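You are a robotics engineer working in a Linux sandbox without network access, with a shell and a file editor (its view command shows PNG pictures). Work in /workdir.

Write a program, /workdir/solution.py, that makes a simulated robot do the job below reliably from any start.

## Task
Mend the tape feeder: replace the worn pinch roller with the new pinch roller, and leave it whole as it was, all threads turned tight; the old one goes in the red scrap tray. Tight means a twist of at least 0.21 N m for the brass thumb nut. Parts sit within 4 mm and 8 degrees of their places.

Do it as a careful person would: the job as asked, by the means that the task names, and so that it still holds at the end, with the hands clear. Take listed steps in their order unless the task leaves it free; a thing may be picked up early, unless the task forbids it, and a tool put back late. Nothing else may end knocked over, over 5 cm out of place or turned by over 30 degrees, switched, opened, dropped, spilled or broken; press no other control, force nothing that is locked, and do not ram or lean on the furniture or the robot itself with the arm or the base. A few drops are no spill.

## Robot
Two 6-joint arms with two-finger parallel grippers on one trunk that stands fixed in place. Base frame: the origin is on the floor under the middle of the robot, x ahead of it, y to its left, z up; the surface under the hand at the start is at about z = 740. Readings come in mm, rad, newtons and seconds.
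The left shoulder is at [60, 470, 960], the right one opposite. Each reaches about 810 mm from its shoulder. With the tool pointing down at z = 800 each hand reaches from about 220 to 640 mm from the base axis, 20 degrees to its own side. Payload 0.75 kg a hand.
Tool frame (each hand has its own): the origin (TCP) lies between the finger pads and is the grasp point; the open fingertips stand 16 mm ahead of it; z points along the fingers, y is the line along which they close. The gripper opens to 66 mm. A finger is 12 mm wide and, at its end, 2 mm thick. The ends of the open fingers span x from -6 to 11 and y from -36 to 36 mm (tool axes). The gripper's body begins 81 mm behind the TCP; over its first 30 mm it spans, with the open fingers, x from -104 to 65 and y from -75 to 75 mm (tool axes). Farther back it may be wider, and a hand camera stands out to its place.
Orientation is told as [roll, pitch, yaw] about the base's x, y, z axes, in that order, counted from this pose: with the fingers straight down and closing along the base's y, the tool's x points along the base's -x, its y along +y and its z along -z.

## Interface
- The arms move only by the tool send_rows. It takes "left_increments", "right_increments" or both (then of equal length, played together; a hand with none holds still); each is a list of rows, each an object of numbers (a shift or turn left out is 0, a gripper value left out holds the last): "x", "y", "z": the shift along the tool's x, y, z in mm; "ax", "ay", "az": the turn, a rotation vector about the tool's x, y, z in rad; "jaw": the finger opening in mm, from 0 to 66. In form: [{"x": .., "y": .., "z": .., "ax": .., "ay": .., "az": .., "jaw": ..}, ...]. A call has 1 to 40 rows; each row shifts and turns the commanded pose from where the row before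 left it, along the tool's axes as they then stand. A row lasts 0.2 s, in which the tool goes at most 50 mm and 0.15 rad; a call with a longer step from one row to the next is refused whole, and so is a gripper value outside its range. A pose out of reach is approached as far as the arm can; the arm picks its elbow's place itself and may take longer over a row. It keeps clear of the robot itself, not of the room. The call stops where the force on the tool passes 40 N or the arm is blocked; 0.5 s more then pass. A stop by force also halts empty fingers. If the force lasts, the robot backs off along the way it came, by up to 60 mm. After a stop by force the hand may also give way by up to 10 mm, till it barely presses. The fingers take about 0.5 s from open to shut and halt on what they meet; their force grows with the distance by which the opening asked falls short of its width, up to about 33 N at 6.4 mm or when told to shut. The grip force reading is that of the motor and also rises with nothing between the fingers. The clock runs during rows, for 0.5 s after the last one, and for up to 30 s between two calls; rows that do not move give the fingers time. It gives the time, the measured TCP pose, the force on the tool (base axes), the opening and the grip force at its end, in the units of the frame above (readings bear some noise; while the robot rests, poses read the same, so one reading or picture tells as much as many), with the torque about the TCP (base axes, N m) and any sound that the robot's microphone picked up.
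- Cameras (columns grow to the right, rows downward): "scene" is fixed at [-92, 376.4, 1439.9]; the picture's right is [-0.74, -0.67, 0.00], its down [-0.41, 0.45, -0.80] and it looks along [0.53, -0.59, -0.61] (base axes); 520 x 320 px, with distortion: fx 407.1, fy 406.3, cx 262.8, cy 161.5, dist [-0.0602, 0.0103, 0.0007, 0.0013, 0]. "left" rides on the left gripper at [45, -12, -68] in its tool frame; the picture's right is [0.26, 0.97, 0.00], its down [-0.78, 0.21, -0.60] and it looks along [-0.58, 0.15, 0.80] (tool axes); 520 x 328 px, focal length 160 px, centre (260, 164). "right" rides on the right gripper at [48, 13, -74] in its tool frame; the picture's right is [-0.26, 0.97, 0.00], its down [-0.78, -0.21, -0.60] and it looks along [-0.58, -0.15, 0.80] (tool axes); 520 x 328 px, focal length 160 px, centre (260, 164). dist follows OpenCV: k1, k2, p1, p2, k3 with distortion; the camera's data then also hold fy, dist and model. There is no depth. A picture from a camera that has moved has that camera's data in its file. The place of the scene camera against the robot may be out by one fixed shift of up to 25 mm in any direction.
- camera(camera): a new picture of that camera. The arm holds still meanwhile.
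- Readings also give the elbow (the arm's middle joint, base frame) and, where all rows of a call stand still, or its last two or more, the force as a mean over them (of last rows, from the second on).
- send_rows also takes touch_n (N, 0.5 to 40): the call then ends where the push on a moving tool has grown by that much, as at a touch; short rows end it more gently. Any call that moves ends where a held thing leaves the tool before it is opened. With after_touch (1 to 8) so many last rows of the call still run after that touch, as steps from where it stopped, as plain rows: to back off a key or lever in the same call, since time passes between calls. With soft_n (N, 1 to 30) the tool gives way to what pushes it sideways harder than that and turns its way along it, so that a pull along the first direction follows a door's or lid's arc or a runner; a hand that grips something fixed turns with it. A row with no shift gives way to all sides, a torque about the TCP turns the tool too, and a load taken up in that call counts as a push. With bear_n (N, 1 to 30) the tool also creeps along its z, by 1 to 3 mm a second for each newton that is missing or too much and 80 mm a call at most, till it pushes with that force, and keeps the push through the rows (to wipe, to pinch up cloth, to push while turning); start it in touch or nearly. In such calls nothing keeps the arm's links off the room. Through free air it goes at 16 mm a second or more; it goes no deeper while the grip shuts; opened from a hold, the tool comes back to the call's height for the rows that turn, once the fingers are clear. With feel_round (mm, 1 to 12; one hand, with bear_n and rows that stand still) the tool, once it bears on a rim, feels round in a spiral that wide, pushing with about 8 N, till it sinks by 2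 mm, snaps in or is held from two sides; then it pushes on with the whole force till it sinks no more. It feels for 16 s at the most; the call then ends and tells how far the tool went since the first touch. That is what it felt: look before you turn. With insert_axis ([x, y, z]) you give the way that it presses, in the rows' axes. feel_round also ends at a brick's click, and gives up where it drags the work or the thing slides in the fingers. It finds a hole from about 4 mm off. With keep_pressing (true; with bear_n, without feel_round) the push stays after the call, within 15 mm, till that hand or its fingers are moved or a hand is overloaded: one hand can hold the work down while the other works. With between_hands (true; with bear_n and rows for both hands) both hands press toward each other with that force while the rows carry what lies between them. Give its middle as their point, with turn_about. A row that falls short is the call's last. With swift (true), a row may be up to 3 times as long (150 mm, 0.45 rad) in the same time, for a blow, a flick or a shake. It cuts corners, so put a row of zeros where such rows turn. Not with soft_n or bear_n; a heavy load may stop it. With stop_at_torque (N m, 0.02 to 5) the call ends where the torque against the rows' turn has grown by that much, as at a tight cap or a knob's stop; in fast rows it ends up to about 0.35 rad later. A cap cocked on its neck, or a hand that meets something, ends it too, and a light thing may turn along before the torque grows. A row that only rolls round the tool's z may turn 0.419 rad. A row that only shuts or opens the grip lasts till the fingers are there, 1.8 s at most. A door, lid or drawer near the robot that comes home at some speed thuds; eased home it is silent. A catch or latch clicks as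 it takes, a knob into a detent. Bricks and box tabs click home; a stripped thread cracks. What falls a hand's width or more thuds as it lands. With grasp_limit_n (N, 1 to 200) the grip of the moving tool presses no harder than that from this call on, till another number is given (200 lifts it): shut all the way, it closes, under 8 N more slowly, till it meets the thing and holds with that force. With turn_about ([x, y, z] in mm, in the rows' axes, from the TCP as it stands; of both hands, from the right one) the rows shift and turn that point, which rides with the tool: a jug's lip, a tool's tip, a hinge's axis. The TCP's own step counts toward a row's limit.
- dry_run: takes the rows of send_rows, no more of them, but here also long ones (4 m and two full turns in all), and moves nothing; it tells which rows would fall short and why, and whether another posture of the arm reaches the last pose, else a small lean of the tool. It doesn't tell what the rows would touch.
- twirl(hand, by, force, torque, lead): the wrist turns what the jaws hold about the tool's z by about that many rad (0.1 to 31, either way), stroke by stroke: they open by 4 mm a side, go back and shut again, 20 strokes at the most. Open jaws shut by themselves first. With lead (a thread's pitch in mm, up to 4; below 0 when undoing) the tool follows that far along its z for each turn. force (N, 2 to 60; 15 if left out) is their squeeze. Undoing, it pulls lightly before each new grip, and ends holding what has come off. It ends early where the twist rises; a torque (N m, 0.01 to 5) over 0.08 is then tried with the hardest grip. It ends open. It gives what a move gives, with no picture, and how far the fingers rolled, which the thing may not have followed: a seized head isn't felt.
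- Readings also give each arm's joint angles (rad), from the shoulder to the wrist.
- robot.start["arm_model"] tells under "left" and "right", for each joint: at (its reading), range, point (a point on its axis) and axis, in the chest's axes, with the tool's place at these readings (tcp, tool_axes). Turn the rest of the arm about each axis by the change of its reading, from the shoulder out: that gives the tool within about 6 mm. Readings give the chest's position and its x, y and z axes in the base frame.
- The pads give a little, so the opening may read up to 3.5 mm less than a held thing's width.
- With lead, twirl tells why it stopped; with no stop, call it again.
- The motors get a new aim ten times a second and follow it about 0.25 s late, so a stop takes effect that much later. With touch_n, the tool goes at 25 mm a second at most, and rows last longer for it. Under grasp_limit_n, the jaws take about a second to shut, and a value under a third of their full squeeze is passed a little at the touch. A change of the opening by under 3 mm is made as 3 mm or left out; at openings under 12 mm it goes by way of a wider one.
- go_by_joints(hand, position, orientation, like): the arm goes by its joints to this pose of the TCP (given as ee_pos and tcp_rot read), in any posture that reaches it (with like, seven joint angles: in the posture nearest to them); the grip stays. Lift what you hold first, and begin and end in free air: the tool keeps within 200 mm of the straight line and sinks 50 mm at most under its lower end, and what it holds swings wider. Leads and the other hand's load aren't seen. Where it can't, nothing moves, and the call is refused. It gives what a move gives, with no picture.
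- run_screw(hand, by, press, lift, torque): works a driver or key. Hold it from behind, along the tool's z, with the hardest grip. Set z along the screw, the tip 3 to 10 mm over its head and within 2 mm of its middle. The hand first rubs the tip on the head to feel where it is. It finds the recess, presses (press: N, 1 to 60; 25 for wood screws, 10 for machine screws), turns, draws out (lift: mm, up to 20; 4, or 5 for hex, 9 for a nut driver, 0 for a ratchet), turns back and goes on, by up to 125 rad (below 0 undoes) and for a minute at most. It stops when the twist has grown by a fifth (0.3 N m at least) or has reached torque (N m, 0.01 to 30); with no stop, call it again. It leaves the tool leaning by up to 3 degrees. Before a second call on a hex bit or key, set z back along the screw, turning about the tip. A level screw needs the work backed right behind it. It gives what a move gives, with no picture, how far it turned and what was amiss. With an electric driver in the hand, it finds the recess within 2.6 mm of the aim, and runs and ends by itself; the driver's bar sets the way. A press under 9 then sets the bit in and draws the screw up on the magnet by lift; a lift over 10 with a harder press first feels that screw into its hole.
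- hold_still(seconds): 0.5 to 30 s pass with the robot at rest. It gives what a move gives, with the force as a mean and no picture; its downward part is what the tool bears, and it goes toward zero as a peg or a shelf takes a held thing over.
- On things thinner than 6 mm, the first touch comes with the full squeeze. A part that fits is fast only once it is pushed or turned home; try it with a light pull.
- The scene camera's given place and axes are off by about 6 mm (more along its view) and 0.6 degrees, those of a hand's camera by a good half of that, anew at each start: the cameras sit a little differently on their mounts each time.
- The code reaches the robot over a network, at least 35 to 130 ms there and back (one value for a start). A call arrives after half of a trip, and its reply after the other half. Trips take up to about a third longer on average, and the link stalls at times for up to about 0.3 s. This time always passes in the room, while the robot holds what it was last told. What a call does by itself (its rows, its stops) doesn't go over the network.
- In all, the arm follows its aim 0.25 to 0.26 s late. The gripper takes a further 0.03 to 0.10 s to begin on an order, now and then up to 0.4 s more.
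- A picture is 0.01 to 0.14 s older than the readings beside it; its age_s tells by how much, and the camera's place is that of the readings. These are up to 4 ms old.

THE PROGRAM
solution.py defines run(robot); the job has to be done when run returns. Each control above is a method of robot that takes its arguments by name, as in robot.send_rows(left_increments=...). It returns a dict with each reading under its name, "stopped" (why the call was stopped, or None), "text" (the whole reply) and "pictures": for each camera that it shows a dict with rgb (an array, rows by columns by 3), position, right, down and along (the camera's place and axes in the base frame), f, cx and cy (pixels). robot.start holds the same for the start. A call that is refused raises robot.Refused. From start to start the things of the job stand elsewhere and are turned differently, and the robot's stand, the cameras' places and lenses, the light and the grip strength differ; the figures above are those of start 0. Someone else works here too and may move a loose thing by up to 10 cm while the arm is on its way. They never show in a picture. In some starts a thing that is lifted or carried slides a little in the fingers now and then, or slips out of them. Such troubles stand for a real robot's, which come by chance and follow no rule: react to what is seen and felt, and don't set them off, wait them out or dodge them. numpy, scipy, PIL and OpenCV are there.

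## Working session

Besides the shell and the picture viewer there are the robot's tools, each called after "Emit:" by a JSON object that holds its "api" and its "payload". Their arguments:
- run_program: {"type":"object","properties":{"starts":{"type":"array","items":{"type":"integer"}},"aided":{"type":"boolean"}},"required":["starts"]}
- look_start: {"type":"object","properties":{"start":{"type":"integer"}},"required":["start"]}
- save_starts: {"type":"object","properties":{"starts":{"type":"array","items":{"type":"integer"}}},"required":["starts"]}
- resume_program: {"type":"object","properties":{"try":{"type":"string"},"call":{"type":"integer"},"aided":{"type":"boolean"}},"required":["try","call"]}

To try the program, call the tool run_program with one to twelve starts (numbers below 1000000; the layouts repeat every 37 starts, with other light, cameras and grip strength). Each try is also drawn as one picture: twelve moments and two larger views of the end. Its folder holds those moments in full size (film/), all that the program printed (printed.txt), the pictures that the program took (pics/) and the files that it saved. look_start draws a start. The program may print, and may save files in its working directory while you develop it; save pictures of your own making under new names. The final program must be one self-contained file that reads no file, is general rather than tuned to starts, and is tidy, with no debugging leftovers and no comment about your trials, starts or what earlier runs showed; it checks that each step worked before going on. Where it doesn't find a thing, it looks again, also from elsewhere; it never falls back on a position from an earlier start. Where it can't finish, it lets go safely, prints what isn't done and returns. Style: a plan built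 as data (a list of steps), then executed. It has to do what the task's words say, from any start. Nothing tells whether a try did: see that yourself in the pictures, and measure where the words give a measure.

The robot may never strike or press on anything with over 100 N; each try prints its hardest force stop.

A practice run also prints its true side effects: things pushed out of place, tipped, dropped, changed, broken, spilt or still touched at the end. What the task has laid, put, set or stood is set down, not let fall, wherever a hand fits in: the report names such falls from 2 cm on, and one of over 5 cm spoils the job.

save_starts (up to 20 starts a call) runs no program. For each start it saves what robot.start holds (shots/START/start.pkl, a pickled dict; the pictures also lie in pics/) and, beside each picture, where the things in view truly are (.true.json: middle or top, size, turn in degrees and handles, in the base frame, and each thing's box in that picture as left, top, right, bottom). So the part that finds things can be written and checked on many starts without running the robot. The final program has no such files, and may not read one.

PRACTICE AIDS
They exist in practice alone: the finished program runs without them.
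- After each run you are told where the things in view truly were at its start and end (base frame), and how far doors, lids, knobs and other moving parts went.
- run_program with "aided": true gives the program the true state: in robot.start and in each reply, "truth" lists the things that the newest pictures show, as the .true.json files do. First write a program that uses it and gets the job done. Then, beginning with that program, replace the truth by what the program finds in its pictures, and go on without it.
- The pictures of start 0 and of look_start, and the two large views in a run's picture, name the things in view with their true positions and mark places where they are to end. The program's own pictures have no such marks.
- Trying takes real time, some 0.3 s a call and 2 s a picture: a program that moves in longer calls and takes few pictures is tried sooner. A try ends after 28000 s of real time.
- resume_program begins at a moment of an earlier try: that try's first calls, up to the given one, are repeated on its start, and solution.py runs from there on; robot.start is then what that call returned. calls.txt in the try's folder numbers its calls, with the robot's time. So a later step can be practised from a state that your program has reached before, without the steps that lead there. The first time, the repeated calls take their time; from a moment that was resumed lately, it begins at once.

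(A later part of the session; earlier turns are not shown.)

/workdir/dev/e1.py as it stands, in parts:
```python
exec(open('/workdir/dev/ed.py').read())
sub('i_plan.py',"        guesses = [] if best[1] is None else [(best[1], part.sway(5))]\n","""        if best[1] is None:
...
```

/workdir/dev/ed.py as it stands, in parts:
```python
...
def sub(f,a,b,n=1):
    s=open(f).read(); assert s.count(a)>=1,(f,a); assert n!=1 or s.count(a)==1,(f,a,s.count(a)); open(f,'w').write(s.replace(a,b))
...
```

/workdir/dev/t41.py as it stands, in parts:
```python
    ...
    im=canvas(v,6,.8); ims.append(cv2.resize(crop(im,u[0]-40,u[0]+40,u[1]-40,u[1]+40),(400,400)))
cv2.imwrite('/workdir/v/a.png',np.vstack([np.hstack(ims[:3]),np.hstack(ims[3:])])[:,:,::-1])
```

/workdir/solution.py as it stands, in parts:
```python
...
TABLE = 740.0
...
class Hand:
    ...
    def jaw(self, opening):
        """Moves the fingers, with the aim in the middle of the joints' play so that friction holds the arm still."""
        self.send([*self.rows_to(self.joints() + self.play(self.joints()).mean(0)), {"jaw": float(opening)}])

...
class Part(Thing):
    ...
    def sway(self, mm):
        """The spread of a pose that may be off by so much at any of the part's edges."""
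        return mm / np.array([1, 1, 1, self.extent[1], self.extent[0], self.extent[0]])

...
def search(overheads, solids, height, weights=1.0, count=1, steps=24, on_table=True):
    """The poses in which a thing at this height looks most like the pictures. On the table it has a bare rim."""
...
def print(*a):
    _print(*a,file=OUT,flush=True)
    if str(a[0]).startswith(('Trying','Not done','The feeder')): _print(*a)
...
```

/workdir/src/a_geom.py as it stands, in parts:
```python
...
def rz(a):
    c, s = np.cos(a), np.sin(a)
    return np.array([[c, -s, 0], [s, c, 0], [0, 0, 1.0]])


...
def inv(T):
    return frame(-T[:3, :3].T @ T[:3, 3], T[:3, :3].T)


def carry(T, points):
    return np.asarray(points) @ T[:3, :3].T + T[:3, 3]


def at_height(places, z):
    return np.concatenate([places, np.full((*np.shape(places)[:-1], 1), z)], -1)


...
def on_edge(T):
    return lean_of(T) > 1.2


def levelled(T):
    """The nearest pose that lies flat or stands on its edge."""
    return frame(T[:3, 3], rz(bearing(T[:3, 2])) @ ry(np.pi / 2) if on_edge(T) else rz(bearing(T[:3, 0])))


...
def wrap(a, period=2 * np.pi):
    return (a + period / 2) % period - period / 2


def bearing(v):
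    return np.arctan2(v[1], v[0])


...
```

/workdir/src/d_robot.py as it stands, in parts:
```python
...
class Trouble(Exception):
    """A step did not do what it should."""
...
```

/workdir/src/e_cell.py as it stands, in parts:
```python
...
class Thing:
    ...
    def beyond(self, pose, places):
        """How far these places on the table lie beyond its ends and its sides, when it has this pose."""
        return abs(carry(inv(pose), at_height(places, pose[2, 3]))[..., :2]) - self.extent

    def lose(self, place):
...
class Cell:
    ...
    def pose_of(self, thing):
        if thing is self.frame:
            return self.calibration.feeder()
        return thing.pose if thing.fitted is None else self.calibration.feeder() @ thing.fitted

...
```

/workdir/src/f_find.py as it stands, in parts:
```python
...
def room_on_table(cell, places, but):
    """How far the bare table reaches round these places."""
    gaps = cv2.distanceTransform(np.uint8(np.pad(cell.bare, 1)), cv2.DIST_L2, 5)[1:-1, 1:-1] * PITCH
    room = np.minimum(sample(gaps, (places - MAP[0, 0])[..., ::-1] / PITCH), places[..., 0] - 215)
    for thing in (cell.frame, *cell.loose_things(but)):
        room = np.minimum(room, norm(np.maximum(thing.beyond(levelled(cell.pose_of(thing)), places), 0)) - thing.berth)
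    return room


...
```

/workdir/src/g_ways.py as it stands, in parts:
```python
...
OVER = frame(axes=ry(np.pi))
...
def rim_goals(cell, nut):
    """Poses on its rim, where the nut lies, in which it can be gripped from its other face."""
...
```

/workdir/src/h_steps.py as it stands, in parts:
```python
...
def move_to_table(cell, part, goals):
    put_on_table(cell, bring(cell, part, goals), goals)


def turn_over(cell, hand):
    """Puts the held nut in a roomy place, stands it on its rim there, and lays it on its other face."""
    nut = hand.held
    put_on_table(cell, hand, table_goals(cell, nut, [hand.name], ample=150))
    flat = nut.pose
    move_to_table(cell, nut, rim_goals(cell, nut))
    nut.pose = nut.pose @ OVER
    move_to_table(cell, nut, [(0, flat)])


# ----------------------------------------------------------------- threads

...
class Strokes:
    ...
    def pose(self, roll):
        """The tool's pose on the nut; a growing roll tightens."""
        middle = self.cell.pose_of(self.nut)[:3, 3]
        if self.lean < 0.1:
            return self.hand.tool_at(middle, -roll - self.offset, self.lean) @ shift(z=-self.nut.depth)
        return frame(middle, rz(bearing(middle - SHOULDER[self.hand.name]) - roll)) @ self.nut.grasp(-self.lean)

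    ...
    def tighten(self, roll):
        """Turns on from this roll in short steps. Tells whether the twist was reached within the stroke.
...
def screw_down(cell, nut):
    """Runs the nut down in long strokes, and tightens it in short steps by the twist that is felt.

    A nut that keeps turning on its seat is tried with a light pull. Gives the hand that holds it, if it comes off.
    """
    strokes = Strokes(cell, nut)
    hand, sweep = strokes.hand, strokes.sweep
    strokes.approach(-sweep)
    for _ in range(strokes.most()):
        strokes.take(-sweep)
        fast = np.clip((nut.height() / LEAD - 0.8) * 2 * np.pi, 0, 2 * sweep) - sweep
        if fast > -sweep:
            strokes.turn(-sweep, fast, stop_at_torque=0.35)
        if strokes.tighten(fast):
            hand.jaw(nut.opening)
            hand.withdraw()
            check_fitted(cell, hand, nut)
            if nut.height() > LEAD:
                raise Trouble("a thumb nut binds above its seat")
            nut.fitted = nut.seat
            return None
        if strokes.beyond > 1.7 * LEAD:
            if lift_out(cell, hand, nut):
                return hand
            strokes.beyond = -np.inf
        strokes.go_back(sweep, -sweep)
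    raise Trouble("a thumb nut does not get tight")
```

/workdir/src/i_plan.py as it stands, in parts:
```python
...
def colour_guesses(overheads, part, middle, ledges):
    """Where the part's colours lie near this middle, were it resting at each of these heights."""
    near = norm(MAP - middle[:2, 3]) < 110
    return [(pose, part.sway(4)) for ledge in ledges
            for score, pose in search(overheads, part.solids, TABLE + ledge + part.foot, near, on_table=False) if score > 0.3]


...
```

```bash
cd /workdir; grep -n -E "^Trying|WAY|bare|lift |lower|TIGHT|MAP|CLOSE_IN|truth" runs/034_start1013/out.txt | sed 's/truth.*(.brass thu., \[330.2, 183.5, 6.0\], -171.0, 0),/truth/; s/, (.worn pinc.*//; s/lag.*F \[/F [/; s/.second nut.*//' | awk '{k=$0; sub(/^[0-9]+:/,"",k); if (k!=p) print; p=k}' | cut -c1-170 | sed -n '12,100p'
```

```text
262:  lower r t 754.7 inF [-69.3   0.1 120.1] miss [0.2 0.4 0.1] [-0.   0.  -0.1] F [0.2, -0.3, 3.7] [-0.21, 0.15, -0.02] jaw 26.4 32.6
264:     truth ('brass thu', [69.3, 0.9, 103.0], -99.0, 180)
301:     truth ('brass thu', [69.3, 0.9, 103.0], -66.0, 180)
352:     truth ('brass thu', [69.3, 0.9, 103.0], -33.0, 180)
403:     truth ('brass thu', [70.6, 0.3, 103.0], 11.0, 180)
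450:  lift True r t 921.8 inF [-70.6  -0.8 133.3] miss [0. 0. 0.] [0. 0. 0.] F [0.2, -0.4, -5.5] [0.18, -0.11, -0.01] jaw 26.1 32.6
452:     truth ('brass thu', [69.3, 0.9, 120.0], 42.0, 180)
457:     truth ('brass thu', [433.7, 111.9, 152.0], 152.0, 179)
458:     bare True (340, -540, 746, -22)
460:     truth ('brass thu', [436.7, 109.8, 51.0], 152.0, 179)
467:  lower r t 935.2 inF [-439.6 -110.    17.8] miss [ 2.5 -0.1  6.1] [ 0.1 -0.6 -0.1] F [0.2, 0.5, 20.2] [0.01, 0.33, -0.02] jaw 26.1 32.7
470:  WAY thumb nut right lean 48 grasp [  4. -10.  13.] direct
476:  CLOSE_IN True cost 3.05
481:  lift True r t 968.6 inF [-451.8 -112.7   23.3] miss [0. 0. 0.] [0. 0. 0.] F [3.9, -3.3, -6.4] [-0.2, -0.08, -0.1] jaw 26.7 33.0
483:     truth ('brass thu', [436.5, 112.9, 13.0], 152.0, 180)
488:     truth ('brass thu', [435.7, 109.4, 150.0], 171.0, 90)
489:     bare False (342, -540, 752, 136)
492:     truth ('brass thu', [360.1, 66.5, 151.0], -174.0, 179)
493:     bare True (325, -450, 746, 113)
495:     truth ('brass thu', [359.5, 65.2, 52.0], -175.0, 179)
503:  lower r t 993.4 inF [-369.7  -70.7   16.4] miss [0.4 0.1 5.8] [-0.1 -0.  -0.1] F [-8.5, 0.3, 15.3] [-0.11, 0.12, 0.03] jaw 26.1 32.5
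505:     truth ('brass thu', [357.9, 66.7, 6.0], -174.0, 180)
507:Trying to screw the first thumb nut tight: no hand can get at the thumb nut.
512:     truth ('brass thu', [357.9, 66.7, 6.0], -174.0, 180)
534:     truth ('worn pinc', [176.8, 80.7, 22.0], 178.0, 0)]
537:     truth ('brass thu', [357.9, 66.7, 6.0], -174.0, 180)
736:  MAP {'first nut': (327, -453, 746, 0), 
737:  WAY thumb nut right lean 0 grasp [ 0.  0. 13.] direct
740:     truth ('brass thu', [357.9, 66.7, 6.0], -174.0, 180)
745:  CLOSE_IN True cost 0.29
750:  lift True r t 1065.5 inF [-359.4  -65.1   24.5] miss [0. 0. 0.] [0. 0. 0.] F [0.0, 0.2, -6.7] [-0.02, -0.19, 0.03] jaw 26.7 33.8
752:     truth ('brass thu', [357.5, 67.6, 14.0], -174.0, 180)
757:     truth ('brass thu', [72.6, -2.1, 149.0], -105.0, 180)
765:     truth ('brass thu', [68.7, -0.4, 122.0], -105.0, 179)
775:  lower r t 1079.2 inF [-70.6   0.1 118. ] miss [ 0.2  0.5 -1.1] [ 0.1 -0.   0.2] F [0.3, 0.6, 2.6] [-0.19, 0.1, 0.07] jaw 26.7 33.1
777:     truth ('brass thu', [69.3, 0.9, 103.0], -105.0, 180)
837:     truth ('brass thu', [69.3, 0.9, 103.0], -75.0, 180)
884:  lift True r t 1180.1 inF [-70.8   0.3 132.8] miss [0. 0. 0.] [0. 0. 0.] F [-0.4, -0.8, -6.5] [0.23, -0.12, -0.03] jaw 26.4 32.4
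886:     truth ('brass thu', [69.6, -0.0, 120.0], -45.0, 180)
891:     truth ('brass thu', [435.0, 111.3, 148.0], 63.0, 179)
892:     bare True (340, -540, 746, -22)
894:     truth ('brass thu', [438.2, 111.4, 51.0], 63.0, 179)
901:  lower r t 1192.9 inF [-441.5 -103.5   19.8] miss [0.4 0.1 6.9] [-0.1 -0.1  0.1] F [1.5, -0.4, 9.5] [0.01, 0.33, -0.08] jaw 26.1 32.9
903:     truth ('brass thu', [436.3, 110.7, 6.0], 63.0, 180)
905:  WAY thumb nut right lean 48 grasp [  4. -10.  13.] direct
908:     truth ('brass thu', [436.3, 110.7, 6.0], 63.0, 180)
913:  CLOSE_IN True cost 3.06
917:  lift True r t 1231.5 inF [-453.5 -106.6   22.9] miss [0. 0. 0.] [0. 0. 0.] F [4.6, -3.6, -7.1] [-0.17, -0.09, -0.1] jaw 27.1 32.8
919:     truth ('brass thu', [437.2, 111.1, 12.0], 63.0, 180)
924:     truth ('brass thu', [437.4, 107.9, 149.0], -8.0, 90)
925:     bare False (340, -540, 752, 109)
928:     truth ('brass thu', [359.7, 67.4, 151.0], 86.0, 179)
929:     bare True (325, -450, 746, 113)
931:     truth ('brass thu', [357.9, 66.7, 54.0], 85.0, 179)
937:  lower r t 1253.7 inF [-370.8  -66.8   16.6] miss [-0.1 -0.1  6. ] [ 0.1  0.1 -0.3] F [-7.6, 0.3, 16.4] [0.17, 0.32, 0.07] jaw 27.1 33.5
939:     truth ('brass thu', [358.2, 65.7, 6.0], 85.0, 180)
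941:Trying to screw the first thumb nut tight: no hand can get at the thumb nut.
946:     truth ('brass thu', [358.2, 65.7, 6.0], 85.0, 180)
1118:  MAP {'first nut': (326, -453, 746, 0), 
1119:  WAY thumb nut right lean 0 grasp [ 0.  0. 13.] direct
1122:     truth ('brass thu', [358.2, 65.7, 6.0], 85.0, 180)
1127:  CLOSE_IN True cost 0.35
1132:  lift True r t 1326.2 inF [-360.5  -62.4   23.1] miss [0. 0. 0.] [0. 0. 0.] F [0.1, -0.6, -7.1] [0.03, -0.21, -0.08] jaw 27.1 33.2
1134:     truth ('brass thu', [357.9, 66.7, 12.0], 85.0, 180)
1139:     truth ('brass thu', [71.5, 0.7, 151.0], 156.0, 180)
1145:     truth ('brass thu', [70.0, -1.0, 123.0], 155.0, 179)
1158:  lower r t 1341.7 inF [-70.    0.1 119. ] miss [ 0.1  0.1 -0.1] [ 0.1 -0.  -0. ] F [-6.1, -6.7, 0.6] [0.21, -0.13, 0.0] jaw 27.1 33.4
1160:     truth ('brass thu', [69.6, -0.0, 103.0], 155.0, 180)
1217:     truth ('brass thu', [69.6, -0.0, 103.0], -169.0, 180)
1268:     truth [394.0, -90.0, 794.0] -111.0 [('new pinch', [0.6, 1.3, 66.0], 69.0, 116), ('pressure ', [0.0, 0.0, 86.0], -111.0, 0), ('brass thu', [331.1, 183.9, 6.0], -
1315:  lift True r t 1482.6 inF [-69.6  -0.1 134.9] miss [0. 0. 0.] [0. 0. 0.] F [7.5, 7.5, -2.1] [-0.04, 0.12, 0.0] jaw 26.4 33.2
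1317:     truth [394.0, -90.0, 794.0] -111.0 [('new pinch', [0.6, 1.3, 66.0], 69.0, 116), ('pressure ', [-0.4, 0.9, 86.0], -111.0, 0), ('brass thu', [331.1, 183.9, 6.0], 
1322:     truth [394.0, -90.0, 794.0] -111.0 [('new pinch', [0.6, 1.3, 66.0], 69.0, 116), ('pressure ', [-0.4, 0.9, 86.0], -111.0, 0), ('brass thu', [331.1, 183.9, 6.0], 
1323:     bare True (325, -465, 746, 0)
1325:     truth [394.0, -90.0, 794.0] -111.0 [('new pinch', [0.6, 1.3, 66.0], 69.0, 116), ('pressure ', [-0.4, 0.9, 86.0], -111.0, 0), ('brass thu', [331.1, 183.9, 6.0], 
1331:  lower r t 1495.4 inF [-374.7  -69.    17.5] miss [0.2 0.4 6.4] [ 0.1 -0.  -0.2] F [-6.7, -1.0, 13.9] [-0.08, 0.34, 0.0] jaw 26.4 32.8
1334:  WAY thumb nut right lean 34 grasp [ 8. -8. 12.] direct
1340:  CLOSE_IN True cost 1.16
1344:  lift True r t 1525.8 inF [-381.5  -77.6   21.7] miss [0. 0. 0.] [0. 0. 0.] F [5.8, -1.0, -7.4] [-0.06, -0.19, -0.1] jaw 26.4 33.1
1346:     truth [394.0, -90.0, 794.0] -111.0 [('new pinch', [0.6, 1.3, 66.0], 69.0, 116), ('pressure ', [-0.4, 0.9, 86.0], -111.0, 0), ('brass thu', [331.1, 183.9, 6.0], 
1351:     truth [394.0, -90.0, 794.0] -111.0 [('new pinch', [0.6, 1.3, 66.0], 69.0, 116), ('pressure ', [-0.4, 0.9, 86.0], -111.0, 0), ('brass thu', [331.1, 183.9, 6.0], 
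1352:     bare True (324, -465, 752, -105)
1354:     truth [394.0, -90.0, 794.0] -111.0 [('new pinch', [0.6, 1.3, 66.0], 69.0, 116), ('pressure ', [-0.4, 0.9, 86.0], -111.0, 0), ('brass thu', [331.1, 183.9, 6.0], 
1360:  lower r t 1538.7 inF [-367.1  -63.2   22.6] miss [-1.3 -0.8  8.2] [-0.3  0.2 -0.1] F [-7.0, -3.1, 17.6] [0.13, 0.11, 0.01] jaw 26.4 33.2
1362:     truth [394.0, -90.0, 794.0] -111.0 [('new pinch', [0.6, 1.3, 66.0], 69.0, 116), ('pressure ', [-0.4, 0.9, 86.0], -111.0, 0), ('brass thu', [331.1, 183.9, 6.0], 
1364:  WAY thumb nut right lean 42 grasp [11. -0. 13.] direct
1367:     truth [394.0, -90.0, 794.0] -111.0 [('new pinch', [0.6, 1.3, 66.0], 69.0, 116), ('pressure ', [-0.4, 0.9, 86.0], -111.0, 0), ('brass thu', [331.1, 183.9, 6.0], 
1372:  CLOSE_IN True cost 1.80
1377:  lift True r t 1575.0 inF [-394.3  -70.2   30.6] miss [0. 0. 0.] [0. 0. 0.] F [-0.9, 0.7, -6.5] [-0.07, -0.04, -0.06] jaw 26.1 33.1
```

```bash
cd /workdir; sed -n '1334,1420p' runs/034_start1013/out.txt | grep -v nudge | sed "s/truth.*('brass thu', \[33[01].., 183..,[^)]*),/truth/; s/, (.worn pinc.*//; s/lag.*F \[/F [/" | cut -c1-150 | head -60; grep -n "^Trying\|TIGHT" runs/034_start1013/out.txt; cat > /tmp/e.py <<'E'
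exec(open('/workdir/dev/ed.py').read())
sub('e_cell.py','''        return abs(carry(inv(pose), at_height(places, pose[2, 3]))[..., :2]) - self.extent
''','''        return abs((places - pose[:2, 3]) @ rz(bearing(pose[:, 0]))[:2, :2]) - self.extent
''')
sub('f_find.py','thing.beyond(levelled(cell.pose_of(thing)), places)','thing.beyond(cell.pose_of(thing), places)')
sub('h_steps.py','''    move_to_table(cell, nut, rim_goals(cell, nut))
    nut.pose = nut.pose @ OVER
    move_to_table(cell, nut, [(0, flat)])
''','''    move_to_table(cell, nut, rim_goals(cell, nut))
    if not on_edge(nut.pose):
        raise Trouble("a thumb nut does not stand on its rim")
    nut.pose = nut.pose @ OVER
    move_to_table(cell, nut, [(0, flat)])
''')
E
python3 /tmp/e.py
```

```text
  WAY thumb nut right lean 34 grasp [ 8. -8. 12.] direct
  travel r t 1519.5 inF [-380.6  -80.6   76.7] miss [ 2.4 -1.5  0.5] [ 0.  -0.2 -0. ] F [3.1, -0.1, 2.9] [0.01, 0.16, 0.08] jaw 45.5 0.0
  [pic 170 call 1157 right]
     fit 2 share 0.77 [-2.1 -1.1 -0.7] [ 0.   0.3 -0. ]
  [pic 171 call 1159 right]
     fit 2 share 0.79 [0.3 0.1 0.2] [ 0.1  0.4 -0. ]
  CLOSE_IN True cost 1.16
  settle r t 1521.6 inF [-382.1  -76.7   21.8] miss [ 0.1 -0.5  1. ] [-0.1  0.1 -0. ] F [1.2, -0.3, 2.8] [0.06, 0.19, 0.09] jaw 45.5 0.1
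  settle r t 1522.5 inF [-382.1  -76.5   15.6] miss [-0.2 -0.4 -0.2] [-0.1 -0.1 -0.1] F [-4.2, 1.1, 3.0] [0.09, 0.16, 0.1] jaw 45.5 0.0
  lift True r t 1525.8 inF [-381.5  -77.6   21.7] miss [0. 0. 0.] [0. 0. 0.] F [5.8, -1.0, -7.4] [-0.06, -0.19, -0.1] jaw 26.4 33.1
  [pic 172 call 1165 right]
     truth ('brass thu', [374.8, 70.0, 13.0], 27.0, 180)
     fit 2 share 0.89 [ 0.9 -0.1  0.3] [-0.2  0.6  0. ]
     grip True [ 2.4 -0.1 15. ] z axis [ 0.55  0.   -0.83]
  travel r t 1532.5 inF [-364.6  -62.7  157.9] miss [-1.1  1.  -2.4] [ 0.7  0.2 -0.3] F [0.8, 0.9, 2.4] [-0.05, 0.1, -0.12] jaw 26.4 33.0
  [pic 173 call 1169 right]
     truth ('brass thu', [375.0, 66.8, 147.0], -1.0, 90)
     bare True (324, -465, 752, -105)
  [pic 174 call 1171 right]
     truth ('brass thu', [375.9, 67.2, 56.0], -1.0, 89)
     fit 2 share 0.86 [0.2 0.1 0.7] [-0.1  0.  -0. ]
     grip True [ 2.6  0.1 14.2] z axis [ 0.55  0.01 -0.83]
      step r t 1537.0 inF [-366.9  -63.1   24.3] miss [-1.3 -0.6 -1.3] [0.2 0.2 0. ] F [-2.5, -1.8, 4.0] [-0.22, -0.01, -0.06] jaw 26.4 32.6
      step r t 1537.9 inF [-367.3  -63.    22.8] miss [-1.6 -0.9  0.5] [-0.   0.3 -0.1] F [-4.3, -3.0, 8.5] [0.18, 0.06, 0.0] jaw 26.4 33.1
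      step r t 1538.7 inF [-367.1  -63.2   22.6] miss [-1.3 -0.8  2.3] [-0.3  0.2 -0.1] F [-7.0, -3.1, 17.6] [0.13, 0.11, 0.01] jaw 26.4 33.2
  lower r t 1538.7 inF [-367.1  -63.2   22.6] miss [-1.3 -0.8  8.2] [-0.3  0.2 -0.1] F [-7.0, -3.1, 17.6] [0.13, 0.11, 0.01] jaw 26.4 33.2
  [pic 175 call 1178 right]
     truth ('brass thu', [378.7, 68.2, 14.0], -1.0, 90)
     fit 2 share 0.93 [-0.7 -0.5 -1.6] [ 0.9 -0.   0. ]
  WAY thumb nut right lean 42 grasp [11. -0. 13.] direct
  travel r t 1567.2 inF [-390.9  -71.4   83.6] miss [-1.  -0.2 -0.6] [-0.1 -0.2  0.2] F [1.8, -2.0, 3.3] [0.14, 0.07, 0.1] jaw 45.2 0.0
  [pic 176 call 1182 right]
     truth ('brass thu', [378.7, 68.2, 14.0], -1.0, 90)
     fit 2 share 0.55 [0.9 3.9 2.5] [ 1.  -0.2  0. ]
  [pic 177 call 1184 right]
     truth ('brass thu', [378.7, 68.2, 14.0], -1.0, 90)
     fit 2 share 0.73 [-0.5  0.1 -0.1] [-0.7 -0.2  0. ]
  CLOSE_IN True cost 1.80
  settle r t 1570.6 inF [-393.9  -68.8   28.8] miss [-0.6  0.3 -0.6] [-0.1  0.3 -0.3] F [-4.9, 1.9, 4.0] [0.14, 0.03, -0.04] jaw 45.2 0.2
  settle r t 1571.5 inF [-393.9  -69.2   24.4] miss [-0.2  0.2 -0.1] [ 0.  -0.1 -0. ] F [-3.4, 2.2, 4.1] [0.19, 0.08, 0.12] jaw 45.2 0.1
  lift True r t 1575.0 inF [-394.3  -70.2   30.6] miss [0. 0. 0.] [0. 0. 0.] F [-0.9, 0.7, -6.5] [-0.07, -0.04, -0.06] jaw 26.1 33.1
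  [pic 178 call 1191 right]
     truth ('brass thu', [379.6, 68.6, 20.0], -2.0, 90)
     fit 2 share 0.90 [0.7 0.3 0.9] [-0.2 -0.5  0. ]
     grip True [ 1.2  0.3 16.4] z axis [-0.74  0.   -0.68]
  travel r t 1583.7 inF [-383.2  -75.4  161.6] miss [-0.3  0.5 -0.4] [-0.   0.1 -0.3] F [-7.8, 2.5, 1.5] [-0.11, -0.14, -0.16] jaw 26.1 33.6
  [pic 179 call 1195 right]
     truth ('brass thu', [371.7, 69.8, 151.0], -143.0, 1)
     bare True (324, -465, 745, 112)
  [pic 180 call 1197 right]
     truth ('brass thu', [371.3, 70.8, 51.0], -143.0, 1)
     fit 2 share 0.93 [ 1.7 -0.2 -0.3] [ 0.6 -1.5  0. ]
     grip True [ 0.2  0.  17.8] z axis [-0.72 -0.01 -0.69]
      step r t 1588.2 inF [-385.4  -76.7   21.5] miss [-0.1 -0.6  0.2] [0.1 0.  0.1] F [-5.6, 0.8, 3.9] [0.09, 0.14, 0.13] jaw 26.1 32.6
      step r t 1589.0 inF [-384.9  -77.6   19. ] miss [ 0.9 -0.4 -0.2] [-0.1 -0.3  0.1] F [-3.0, 0.8, 3.3] [0.13, 0.12, 0.1] jaw 26.1 33.0
      step r t 1589.9 inF [-385.3  -77.    16.9] miss [ 0.2 -0.6 -0.1] [-0.3  0.1 -0.2] F [-1.7, 2.1, 5.4] [0.2, 0.12, 0.04] jaw 26.1 32.9
      step r t 1590.7 inF [-385.4  -77.1   16.8] miss [ 0.3 -0.7  1.9] [-0.2  0.  -0.1] F [-5.1, 0.7, 9.5] [0.03, 0.22, 0.06] jaw 26.1 32.9
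  lower r t 1590.7 inF [-385.4  -77.1   16.8] miss [ 0.3 -0.7  7.6] [-0.2  0.  -0.1] F [-5.1, 0.7, 9.5] [0.03, 0.22, 0.06] jaw 26.1 32.9
  [pic 181 call 1205 right]
     truth ('brass thu', [373.2, 71.5, 6.0], -143.0, 0)
507:Trying to screw the first thumb nut tight: no hand can get at the thumb nut.
941:Trying to screw the first thumb nut tight: no hand can get at the thumb nut.
1416:Trying to screw the first thumb nut tight: the held thing left the tool.
1851:  TIGHT 0.44 lean 0.00
2046:  TIGHT 0.43 lean 0.03
```

```bash
cd /workdir; tail -5 runs/034_start1013/calls.txt | cut -c1-200; cat runs/034_start1013/printed.txt | tail -3; cd src; cat [a-i]_*.py > /tmp/final.py; awk 'length>125{print FILENAME": "FNR": "length}' [a-i]_*.py; python3 -m pyflakes /tmp/final.py 2>&1 | head; wc /tmp/final.py; uptime; nproc
```

```text
1526 2010.2 s send_rows
1527 2012.0 s send_rows
1528 2012.1 s camera
1529 2013.1 s go_by_joints
1530 2017.2 s send_rows
Trying to screw the first thumb nut tight: no hand can get at the thumb nut.
Trying to screw the first thumb nut tight: the held thing left the tool.
The feeder is mended.
i_plan.py: 76: 126
python3.13: No module named pyflakes
 1922 10729 86438 /tmp/final.py
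 08:37:10 up 16:16,  0 users,  load average: 0.16, 0.09, 0.08
2
```

```bash
cd /workdir; cat > /tmp/e.py <<'E'
exec(open('/workdir/dev/ed.py').read())
sub('i_plan.py','''    return [(pose, part.sway(4)) for ledge in ledges
            for score, pose in search(overheads, part.solids, TABLE + ledge + part.foot, near, on_table=False) if score > 0.3]
''','''    found = [search(overheads, part.solids, TABLE + ledge + part.foot, near, on_table=False)[0] for ledge in ledges]
    return [(pose, part.sway(4)) for score, pose in found if score > 0.3]
''')
sub('h_steps.py','''        if strokes.tighten(fast):
            hand.jaw(nut.opening)
''','''        if strokes.tighten(fast):
            twist = strokes.twist()
            hand.jaw(nut.opening)
''')
sub('h_steps.py','''            nut.fitted = nut.seat
            return None
''','''            nut.fitted = nut.seat
            print(f"A thumb nut is tight, at {twist:.2f} N m.")
            return None
''')
E
python3 /tmp/e.py; cd src; cat [a-i]_*.py > ../solution.py; cd ..; python3 - <<'E'
import ast,builtins,symtable
src=open('/workdir/solution.py').read(); t=ast.parse(src)
ns={}; exec(src,ns)
used={n.id for n in ast.walk(t) if isinstance(n,ast.Name) and isinstance(n.ctx,ast.Load)}|{n.attr for n in ast.walk(t) if isinstance(n,ast.Attribute)}
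defs=[n.name for n in ast.walk(t) if isinstance(n,(ast.FunctionDef,ast.ClassDef))]+[k for k in ns if not k.startswith('__')]
print('unused',sorted({d for d in defs if d not in used}))
def walk(s):
    for y in s.get_symbols():
        if y.is_global() and y.is_referenced() and y.get_name() not in ns and not hasattr(builtins,y.get_name()): print('undefined',y.get_name(),s.get_name())
    for c in s.get_children(): walk(c)
walk(symtable.symtable(src,'s','exec'))
E
cp -r src src_035
```

```text
unused ['run']
undefined h top
undefined s top
```

Emit:
{"api": "run_program", "payload": {"starts": [2000,2001,2002,2003,2004,2005,2006,2007,2008,2009]}}

```text
start 2000: the program ran to its end; ended at 981 s after 703 calls; force stops 0; side effects: none; picture: runs/035_start2000/film.png
truly, at the start (base frame, mm): tape feeder frame middle [382.0, 37.0, 794.0], turned -89.0 degrees; drive roller middle [382.0, 37.0, 772.0], turned -89.0 degrees; new pinch roller middle [369.0, 289.0, 758.0], turned -143.0 degrees; pressure bridge middle [382.0, 37.0, 826.0], turned -89.0 degrees; brass thumb nut middle [382.0, 107.0, 843.0], turned -89.0 degrees; brass thumb nut middle [383.0, -33.0, 843.0], turned -89.0 degrees; worn pinch roller middle [382.0, 37.0, 806.0], turned -89.0 degrees; red scrap tray top [515.0, -220.0, 744.0], turned -90.0 degrees; red scrap tray middle [515.0, -220.0, 760.0], turned -90.0 degrees
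truly, at the end (base frame, mm): tape feeder frame middle [383.0, 37.0, 794.0], turned -90.0 degrees; drive roller middle [383.0, 37.0, 772.0], turned -90.0 degrees; new pinch roller middle [382.0, 39.0, 806.0], turned 90.0 degrees; pressure bridge middle [383.0, 38.0, 826.0], turned -90.0 degrees; brass thumb nut middle [383.0, 107.0, 843.0], turned 178.0 degrees; brass thumb nut middle [383.0, -33.0, 843.0], turned -104.0 degrees; worn pinch roller middle [510.0, -225.0, 762.0], turned 90.0 degrees; red scrap tray top [516.0, -220.0, 744.0], turned -90.0 degrees; square sign block middle [355.0, -470.0, 755.0], turned -104.0 degrees; size letter block middle [355.0, -550.0, 755.0], turned -10.0 degrees; aluminium spacer middle [430.0, -470.0, 751.0], turned -85.0 degrees; thumb nut middle [430.0, -550.0, 745.0], turned 0.0 degrees; cotton word block middle [510.0, -465.0, 755.0], turned -84.0 degrees; wash tub block middle [505.0, -550.0, 755.0], turned -82.0 degrees; roller rest middle [525.0, 300.0, 755.0], turned -90.0 degrees; red scrap tray middle [516.0, -220.0, 760.0], turned -90.0 degrees
Trying to put the pressure bridge back: the pressure bridge is not where it was.
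A thumb nut is tight, at 0.45 N m.
A thumb nut is tight, at 0.40 N m.
The feeder is mended.

start 2001: the program ran to its end; ended at 913 s after 685 calls; force stops 0; side effects: none; picture: runs/035_start2001/film.png
truly, at the start (base frame, mm): tape feeder frame middle [402.0, -46.0, 794.0], turned -93.0 degrees; drive roller middle [402.0, -46.0, 772.0], turned -93.0 degrees; new pinch roller middle [330.0, 147.0, 758.0], turned 177.0 degrees; pressure bridge middle [402.0, -46.0, 826.0], turned -93.0 degrees; brass thumb nut middle [405.0, 24.0, 843.0], turned -93.0 degrees; brass thumb nut middle [399.0, -116.0, 843.0], turned -93.0 degrees; worn pinch roller middle [402.0, -46.0, 806.0], turned -93.0 degrees; red scrap tray top [465.0, -320.0, 744.0], turned -90.0 degrees; red scrap tray middle [465.0, -320.0, 760.0], turned -90.0 degrees; roller rest middle [475.0, 200.0, 755.0], turned -90.0 degrees; leaflet middle [692.0, -82.0, 873.0], turned -93.0 degrees
truly, at the end (base frame, mm): tape feeder frame middle [402.0, -46.0, 794.0], turned -92.0 degrees; drive roller middle [402.0, -46.0, 772.0], turned -92.0 degrees; new pinch roller middle [401.0, -46.0, 806.0], turned -92.0 degrees; pressure bridge middle [402.0, -46.0, 826.0], turned -92.0 degrees; brass thumb nut middle [405.0, 24.0, 843.0], turned 158.0 degrees; brass thumb nut middle [399.0, -116.0, 843.0], turned -101.0 degrees; worn pinch roller middle [469.0, -324.0, 762.0], turned -90.0 degrees; red scrap tray top [466.0, -320.0, 744.0], turned -90.0 degrees; square sign block middle [305.0, -570.0, 755.0], turned -104.0 degrees; aluminium spacer middle [380.0, -570.0, 751.0], turned -85.0 degrees; red scrap tray middle [466.0, -320.0, 760.0], turned -90.0 degrees; cotton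 word block middle [460.0, -565.0, 755.0], turned -84.0 degrees; size letter block middle [305.0, -650.0, 755.0], turned -10.0 degrees; thumb nut middle [380.0, -650.0, 745.0], turned 0.0 degrees; wash tub block middle [455.0, -650.0, 755.0], turned -82.0 degrees; roller rest middle [475.0, 200.0, 755.0], turned -90.0 degrees
Trying to put the pressure bridge back: the pressure bridge is not where it was.
A thumb nut is tight, at 0.41 N m.
A thumb nut is tight, at 0.47 N m.
The feeder is mended.

start 2002: the program ran to its end; ended at 1069 s after 786 calls; force stops 0; side effects: none; picture: runs/035_start2002/film.png
truly, at the start (base frame, mm): tape feeder frame middle [450.0, 92.0, 794.0], turned -84.0 degrees; drive roller middle [450.0, 92.0, 772.0], turned -84.0 degrees; new pinch roller middle [593.0, -70.0, 758.0], turned 172.0 degrees; pressure bridge middle [450.0, 92.0, 826.0], turned -84.0 degrees; brass thumb nut middle [443.0, 162.0, 843.0], turned -84.0 degrees; brass thumb nut middle [457.0, 22.0, 843.0], turned -84.0 degrees; worn pinch roller middle [450.0, 92.0, 806.0], turned -84.0 degrees; red scrap tray top [519.0, -216.0, 744.0], turned -158.0 degrees; red scrap tray middle [519.0, -216.0, 760.0], turned -158.0 degrees; roller rest middle [575.0, 150.0, 755.0], turned -90.0 degrees
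truly, at the end (base frame, mm): tape feeder frame middle [444.0, 90.0, 794.0], turned -89.0 degrees; drive roller middle [444.0, 89.0, 772.0], turned -89.0 degrees; new pinch roller middle [445.0, 90.0, 806.0], turned -89.0 degrees; pressure bridge middle [444.0, 89.0, 826.0], turned -89.0 degrees; brass thumb nut middle [443.0, 160.0, 843.0], turned 162.0 degrees; brass thumb nut middle [446.0, 20.0, 843.0], turned -24.0 degrees; worn pinch roller middle [528.0, -207.0, 762.0], turned -158.0 degrees; red scrap tray top [521.0, -215.0, 744.0], turned -158.0 degrees; square sign block middle [405.0, -620.0, 755.0], turned -104.0 degrees; aluminium spacer middle [480.0, -620.0, 751.0], turned -85.0 degrees; size letter block middle [405.0, -700.0, 755.0], turned -10.0 degrees; red scrap tray middle [521.0, -215.0, 760.0], turned -158.0 degrees; cotton word block middle [560.0, -615.0, 755.0], turned -84.0 degrees
A thumb nut is tight, at 0.50 N m.
A thumb nut is tight, at 0.42 N m.
The feeder is mended.

start 2003: the program ran to its end; ended at 928 s after 695 calls; force stops 0; side effects: none; picture: runs/035_start2003/film.png
truly, at the start (base frame, mm): tape feeder frame middle [393.0, 125.0, 794.0], turned -82.0 degrees; drive roller middle [393.0, 125.0, 772.0], turned -82.0 degrees; new pinch roller middle [538.0, 368.0, 758.0], turned 112.0 degrees; pressure bridge middle [393.0, 125.0, 826.0], turned -82.0 degrees; brass thumb nut middle [383.0, 195.0, 843.0], turned -82.0 degrees; brass thumb nut middle [402.0, 56.0, 843.0], turned -82.0 degrees; worn pinch roller middle [393.0, 125.0, 806.0], turned -82.0 degrees; red scrap tray top [515.0, -220.0, 744.0], turned -90.0 degrees; roller rest middle [421.0, 318.0, 755.0], turned -52.0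 degrees; red scrap tray middle [515.0, -220.0, 760.0], turned -90.0 degrees
truly, at the end (base frame, mm): tape feeder frame middle [393.0, 125.0, 794.0], turned -82.0 degrees; drive roller middle [393.0, 125.0, 772.0], turned -82.0 degrees; new pinch roller middle [393.0, 125.0, 806.0], turned 98.0 degrees; pressure bridge middle [394.0, 125.0, 826.0], turned -82.0 degrees; brass thumb nut middle [384.0, 195.0, 843.0], turned -175.0 degrees; brass thumb nut middle [403.0, 56.0, 843.0], turned -160.0 degrees; worn pinch roller middle [512.0, -221.0, 762.0], turned 90.0 degrees; red scrap tray top [518.0, -218.0, 744.0], turned -90.0 degrees; square sign block middle [355.0, -470.0, 755.0], turned -104.0 degrees; size letter block middle [355.0, -550.0, 755.0], turned -10.0 degrees; aluminium spacer middle [430.0, -470.0, 751.0], turned -85.0 degrees; roller rest middle [421.0, 318.0, 755.0], turned -52.0 degrees; thumb nut middle [430.0, -550.0, 745.0], turned 0.0 degrees; cotton word block middle [510.0, -465.0, 755.0], turned -84.0 degrees; wash tub block middle [505.0, -550.0, 755.0], turned -82.0 degrees; red scrap tray middle [518.0, -218.0, 760.0], turned -90.0 degrees
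Trying to put the pressure bridge back: the pressure bridge is not where it was.
A thumb nut is tight, at 0.47 N m.
A thumb nut is tight, at 0.41 N m.
The feeder is mended.

start 2004: the program ran to its end; ended at 880 s after 675 calls; force stops 0; side effects: none; picture: runs/035_start2004/film.png
truly, at the start (base frame, mm): tape feeder frame middle [356.0, 189.0, 794.0], turned -62.0 degrees; drive roller middle [356.0, 189.0, 772.0], turned -62.0 degrees; new pinch roller middle [509.0, 179.0, 758.0], turned 110.0 degrees; pressure bridge middle [356.0, 189.0, 826.0], turned -62.0 degrees; brass thumb nut middle [323.0, 251.0, 843.0], turned -62.0 degrees; brass thumb nut middle [389.0, 127.0, 843.0], turned -62.0 degrees; worn pinch roller middle [356.0, 189.0, 806.0], turned -62.0 degrees; red scrap tray top [515.0, -120.0, 744.0], turned -90.0 degrees; roller rest middle [525.0, 400.0, 755.0], turned -90.0 degrees; red scrap tray middle [515.0, -120.0, 760.0], turned -90.0 degrees
truly, at the end (base frame, mm): tape feeder frame middle [358.0, 191.0, 794.0], turned -62.0 degrees; drive roller middle [358.0, 191.0, 772.0], turned -62.0 degrees; new pinch roller middle [357.0, 192.0, 806.0], turned 118.0 degrees; pressure bridge middle [358.0, 191.0, 826.0], turned -62.0 degrees; brass thumb nut middle [326.0, 253.0, 843.0], turned -140.0 degrees; brass thumb nut middle [391.0, 130.0, 843.0], turned -117.0 degrees; worn pinch roller middle [512.0, -121.0, 762.0], turned -90.0 degrees; red scrap tray top [518.0, -118.0, 744.0], turned -90.0 degrees; size letter block middle [355.0, -450.0, 755.0], turned -10.0 degrees; square sign block middle [355.0, -370.0, 755.0], turned -104.0 degrees; aluminium spacer middle [430.0, -370.0, 751.0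], turned -85.0 degrees; thumb nut middle [430.0, -450.0, 745.0], turned 0.0 degrees; wash tub block middle [505.0, -450.0, 755.0], turned -82.0 degrees; cotton word block middle [510.0, -365.0, 755.0], turned -84.0 degrees; roller rest middle [525.0, 400.0, 755.0], turned -90.0 degrees; type holder middle [435.0, -640.0, 757.0], turned -90.0 degrees
A thumb nut is tight, at 0.46 N m.
A thumb nut is tight, at 0.40 N m.
The feeder is mended.

start 2005: the program ran to its end; ended at 1237 s after 1004 calls; force stops 0; side effects: none; picture: runs/035_start2005/film.png
truly, at the start (base frame, mm): tape feeder frame middle [429.0, -84.0, 794.0], turned -77.0 degrees; drive roller middle [429.0, -84.0, 772.0], turned -77.0 degrees; new pinch roller middle [271.0, 128.0, 758.0], turned -152.0 degrees; pressure bridge middle [429.0, -84.0, 826.0], turned -77.0 degrees; brass thumb nut middle [414.0, -16.0, 843.0], turned -77.0 degrees; brass thumb nut middle [444.0, -153.0, 843.0], turned -77.0 degrees; worn pinch roller middle [429.0, -84.0, 806.0], turned -77.0 degrees; red scrap tray top [465.0, -370.0, 744.0], turned -90.0 degrees; red scrap tray middle [465.0, -370.0, 760.0], turned -90.0 degrees; roller rest middle [475.0, 150.0, 755.0], turned -90.0 degrees; leaflet middle [723.0, -207.0, 873.0], turned -90.0 degrees
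truly, at the end (base frame, mm): tape feeder frame middle [428.0, -85.0, 794.0], turned -78.0 degrees; drive roller middle [428.0, -85.0, 772.0], turned -78.0 degrees; new pinch roller middle [428.0, -86.0, 806.0], turned -78.0 degrees; pressure bridge middle [427.0, -84.0, 826.0], turned -78.0 degrees; brass thumb nut middle [413.0, -16.0, 843.0], turned 40.0 degrees; brass thumb nut middle [442.0, -153.0, 843.0], turned -40.0 degrees; worn pinch roller middle [460.0, -383.0, 762.0], turned -90.0 degrees; red scrap tray top [465.0, -370.0, 744.0], turned -90.0 degrees; red scrap tray middle [465.0, -370.0, 760.0], turned -90.0 degrees; square sign block middle [305.0, -620.0, 755.0], turned -104.0 degrees; aluminium spacer middle [380.0, -620.0, 751.0], turned -85.0 degrees; cotton word block middle [460.0, -615.0, 755.0], turned -84.0 degrees; size letter block middle [305.0, -700.0, 755.0], turned -10.0 degrees; thumb nut middle [380.0, -700.0, 745.0], turned 0.0 degrees; wash tub block middle [455.0, -700.0, 755.0], turned -82.0 degrees
A thumb nut is tight, at 0.46 N m.
A thumb nut is tight, at 0.43 N m.
The feeder is mended.

start 2006: the program ran to its end; ended at 1709 s after 1207 calls; force stops 0; side effects: none; picture: runs/035_start2006/film.png
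truly, at the start (base frame, mm): tape feeder frame middle [441.0, 50.0, 794.0], turned -49.0 degrees; drive roller middle [441.0, 50.0, 772.0], turned -49.0 degrees; new pinch roller middle [327.0, 341.0, 758.0], turned -128.0 degrees; pressure bridge middle [441.0, 50.0, 826.0], turned -49.0 degrees; brass thumb nut middle [395.0, 102.0, 843.0], turned -49.0 degrees; brass thumb nut middle [487.0, -3.0, 843.0], turned -49.0 degrees; worn pinch roller middle [441.0, 50.0, 806.0], turned -49.0 degrees; red scrap tray top [465.0, -170.0, 744.0], turned -90.0 degrees; red scrap tray middle [465.0, -170.0, 760.0], turned -90.0 degrees; roller rest middle [475.0, 350.0, 755.0], turned -90.0 degrees
truly, at the end (base frame, mm): tape feeder frame middle [440.0, 49.0, 794.0], turned -49.0 degrees; drive roller middle [440.0, 49.0, 772.0], turned -49.0 degrees; new pinch roller middle [442.0, 48.0, 806.0], turned -49.0 degrees; pressure bridge middle [442.0, 49.0, 826.0], turned -49.0 degrees; brass thumb nut middle [394.0, 101.0, 843.0], turned -105.0 degrees; brass thumb nut middle [487.0, -4.0, 843.0], turned 152.0 degrees; worn pinch roller middle [463.0, -160.0, 762.0], turned -90.0 degrees; red scrap tray top [468.0, -167.0, 744.0], turned -90.0 degrees; square sign block middle [305.0, -420.0, 755.0], turned -104.0 degrees; size letter block middle [305.0, -500.0, 755.0], turned -10.0 degrees; aluminium spacer middle [380.0, -420.0, 751.0], turned -85.0 degrees; thumb nut middle [380.0, -500.0, 745.0], turned 0.0 degrees; cotton word block middle [460.0, -415.0, 755.0], turned -84.0 degrees; wash tub block middle [455.0, -500.0, 755.0], turned -82.0 degrees; roller rest middle [475.0, 350.0, 755.0], turned -90.0 degrees; type holder middle [385.0, -690.0, 757.0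], turned -90.0 degrees
Trying to lay the new roller in the feeder: the new pinch roller is not where it was.
A thumb nut is tight, at 0.43 N m.
Trying to screw the second thumb nut tight: the thumb nut cannot be put in its place as it is held.
Trying to screw the second thumb nut tight: the thumb nut has shifted too far in the fingers.
A thumb nut is tight, at 0.44 N m.
The feeder is mended.

start 2007: the program ran to its end; ended at 886 s after 638 calls; force stops 0; side effects: none; picture: runs/035_start2007/film.png
truly, at the start (base frame, mm): tape feeder frame middle [411.0, -35.0, 794.0], turned -73.0 degrees; drive roller middle [411.0, -35.0, 772.0], turned -73.0 degrees; new pinch roller middle [333.0, 152.0, 758.0], turned -108.0 degrees; pressure bridge middle [411.0, -35.0, 826.0], turned -73.0 degrees; brass thumb nut middle [390.0, 32.0, 843.0], turned -73.0 degrees; brass thumb nut middle [432.0, -102.0, 843.0], turned -73.0 degrees; worn pinch roller middle [411.0, -35.0, 806.0], turned -73.0 degrees; red scrap tray top [465.0, -270.0, 744.0], turned -90.0 degrees; roller rest middle [475.0, 250.0, 755.0], turned -90.0 degrees; red scrap tray middle [465.0, -270.0, 760.0], turned -90.0 degrees; leaflet middle [670.0, -100.0, 873.0], turned -88.0 degrees
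truly, at the end (base frame, mm): tape feeder frame middle [412.0, -35.0, 794.0], turned -73.0 degrees; drive roller middle [412.0, -35.0, 772.0], turned -73.0 degrees; new pinch roller middle [411.0, -36.0, 806.0], turned -73.0 degrees; pressure bridge middle [412.0, -34.0, 826.0], turned -73.0 degrees; brass thumb nut middle [391.0, 32.0, 843.0], turned -178.0 degrees; brass thumb nut middle [432.0, -102.0, 843.0], turned -39.0 degrees; worn pinch roller middle [474.0, -262.0, 762.0], turned -91.0 degrees; red scrap tray top [468.0, -269.0, 744.0], turned -90.0 degrees; square sign block middle [305.0, -520.0, 755.0], turned -104.0 degrees; aluminium spacer middle [380.0, -520.0, 751.0], turned -85.0 degrees; size letter block middle [305.0, -600.0, 755.0], turned -10.0 degrees; cotton word block middle [460.0, -515.0, 755.0], turned -84.0 degrees; thumb nut middle [380.0, -600.0, 745.0], turned 0.0 degrees; red scrap tray middle [468.0, -269.0, 760.0], turned -90.0 degrees; wash tub block middle [455.0, -600.0, 755.0], turned -82.0 degrees; roller rest middle [475.0, 250.0, 755.0], turned -90.0 degrees
A thumb nut is tight, at 0.45 N m.
A thumb nut is tight, at 0.41 N m.
The feeder is mended.

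start 2008: the program ran to its end; ended at 1459 s after 1047 calls; force stops 0; side effects: none; picture: runs/035_start2008/film.png
truly, at the start (base frame, mm): tape feeder frame middle [459.0, -77.0, 794.0], turned -140.0 degrees; drive roller middle [459.0, -77.0, 772.0], turned -140.0 degrees; new pinch roller middle [368.0, 112.0, 758.0], turned -160.0 degrees; pressure bridge middle [459.0, -77.0, 826.0], turned -140.0 degrees; brass thumb nut middle [513.0, -32.0, 843.0], turned -140.0 degrees; brass thumb nut middle [405.0, -121.0, 843.0], turned -140.0 degrees; worn pinch roller middle [459.0, -77.0, 806.0], turned -140.0 degrees; red scrap tray top [565.0, -370.0, 744.0], turned -90.0 degrees; red scrap tray middle [565.0, -370.0, 760.0], turned -90.0 degrees; roller rest middle [575.0, 150.0, 755.0], turned -90.0 degrees
truly, at the end (base frame, mm): tape feeder frame middle [460.0, -76.0, 794.0], turned -141.0 degrees; drive roller middle [460.0, -76.0, 772.0], turned -141.0 degrees; new pinch roller middle [460.0, -76.0, 806.0], turned -140.0 degrees; pressure bridge middle [460.0, -77.0, 826.0], turned -141.0 degrees; brass thumb nut middle [514.0, -32.0, 843.0], turned -94.0 degrees; brass thumb nut middle [406.0, -120.0, 843.0], turned -170.0 degrees; worn pinch roller middle [575.0, -374.0, 762.0], turned -90.0 degrees; red scrap tray top [569.0, -370.0, 744.0], turned -90.0 degrees; square sign block middle [405.0, -620.0, 755.0], turned -104.0 degrees; aluminium spacer middle [480.0, -620.0, 751.0], turned -85.0 degrees; red scrap tray middle [569.0, -370.0, 760.0], turned -90.0 degrees; size letter block middle [405.0, -700.0, 755.0], turned -10.0 degrees
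A thumb nut is tight, at 0.44 N m.
A thumb nut is tight, at 0.45 N m.
The feeder is mended.

start 2009: the program ran to its end; ended at 1063 s after 835 calls; force stops 0; side effects: none; picture: runs/035_start2009/film.png
truly, at the start (base frame, mm): tape feeder frame middle [353.0, -165.0, 794.0], turned -92.0 degrees; drive roller middle [353.0, -165.0, 772.0], turned -92.0 degrees; new pinch roller middle [336.0, 184.0, 758.0], turned -26.0 degrees; pressure bridge middle [353.0, -165.0, 826.0], turned -92.0 degrees; brass thumb nut middle [355.0, -95.0, 843.0], turned -92.0 degrees; brass thumb nut middle [351.0, -235.0, 843.0], turned -92.0 degrees; worn pinch roller middle [353.0, -165.0, 806.0], turned -92.0 degrees; red scrap tray top [465.0, -370.0, 744.0], turned -90.0 degrees; red scrap tray middle [465.0, -370.0, 760.0], turned -90.0 degrees; roller rest middle [475.0, 150.0, 755.0], turned -90.0 degrees; cotton word block middle [460.0, -615.0, 755.0], turned -84.0 degrees; aluminium spacer middle [380.0, -620.0, 751.0], turned -85.0 degrees; square sign block middle [305.0, -620.0, 755.0], turned -104.0 degrees
truly, at the end (base frame, mm): tape feeder frame middle [353.0, -165.0, 794.0], turned -92.0 degrees; drive roller middle [353.0, -165.0, 772.0], turned -92.0 degrees; new pinch roller middle [352.0, -164.0, 806.0], turned 88.0 degrees; pressure bridge middle [353.0, -165.0, 826.0], turned -92.0 degrees; brass thumb nut middle [355.0, -95.0, 843.0], turned -104.0 degrees; brass thumb nut middle [351.0, -235.0, 843.0], turned -91.0 degrees; worn pinch roller middle [459.0, -373.0, 762.0], turned -90.0 degrees; red scrap tray top [465.0, -370.0, 744.0], turned -90.0 degrees; red scrap tray middle [465.0, -370.0, 760.0], turned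 -90.0 degrees; square sign block middle [305.0, -620.0, 755.0], turned -104.0 degrees; aluminium spacer middle [380.0, -620.0, 751.0], turned -85.0 degrees; cotton word block middle [460.0, -615.0, 755.0], turned -84.0 degrees; size letter block middle [305.0, -700.0, 755.0], turned -10.0 degrees; thumb nut middle [380.0, -700.0, 745.0], turned 0.0 degrees; wash tub block middle [455.0, -700.0, 755.0], turned -82.0 degrees
A thumb nut is tight, at 0.41 N m.
A thumb nut is tight, at 0.40 N m.
The feeder is mended.
```

```bash
cd /workdir/dev; ls ../runs/035_start2000/film | tail -4; cat > t43.py <<'E'
from lg import *
import os,re
ims=[]
for s in range(2000,2010):
    fs=sorted(glob.glob(f'/workdir/runs/035_start{s}/pics/*.png')); im=cv2.imread(fs[-1]); im=cv2.resize(im,(400,252),interpolation=cv2.INTER_AREA)
    cv2.putText(im,str(s),(4,16),0,.55,(0,255,255),2); ims.append(im)
ims+=[0*ims[0]]*2
cv2.imwrite('/workdir/v/a.png',np.vstack([np.hstack(ims[k:k+3]) for k in range(0,12,3)]))
n=r=0
for d in sorted(glob.glob('/workdir/runs/0[23]*/out.txt')):
    txt=open(d).read()
    if 'mended' not in txt[-200:]: continue
    m=re.findall(r"truth \[[^\]]*\] (\S+) .*?\('pressure ', \[[^\]]*\], (\S+),",txt)
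    if m:
        rev=abs(wrap(float(m[-1][0])-float(m[-1][1]),360))>90; n+=1; r+=rev
        if rev: print(d.split('/')[-2],re.findall(r'WAY pressure bridge (.*)',txt),re.findall(r'Trying.*bridge.*',txt))
print(r,n)
E
python3 t43.py | cut -c1-330
```

```text
08_598s.png
09_737s.png
10_862s.png
11_981s.png
020_start20 ['right lean 0 direct', 'right lean 0 direct', 'right lean 0 direct'] ['Trying to put the pressure bridge back: the pressure bridge does not sit in the fingers as it should.', 'Trying to put the pressure bridge back: the pressure bridge is not where it was.']
1 44
```

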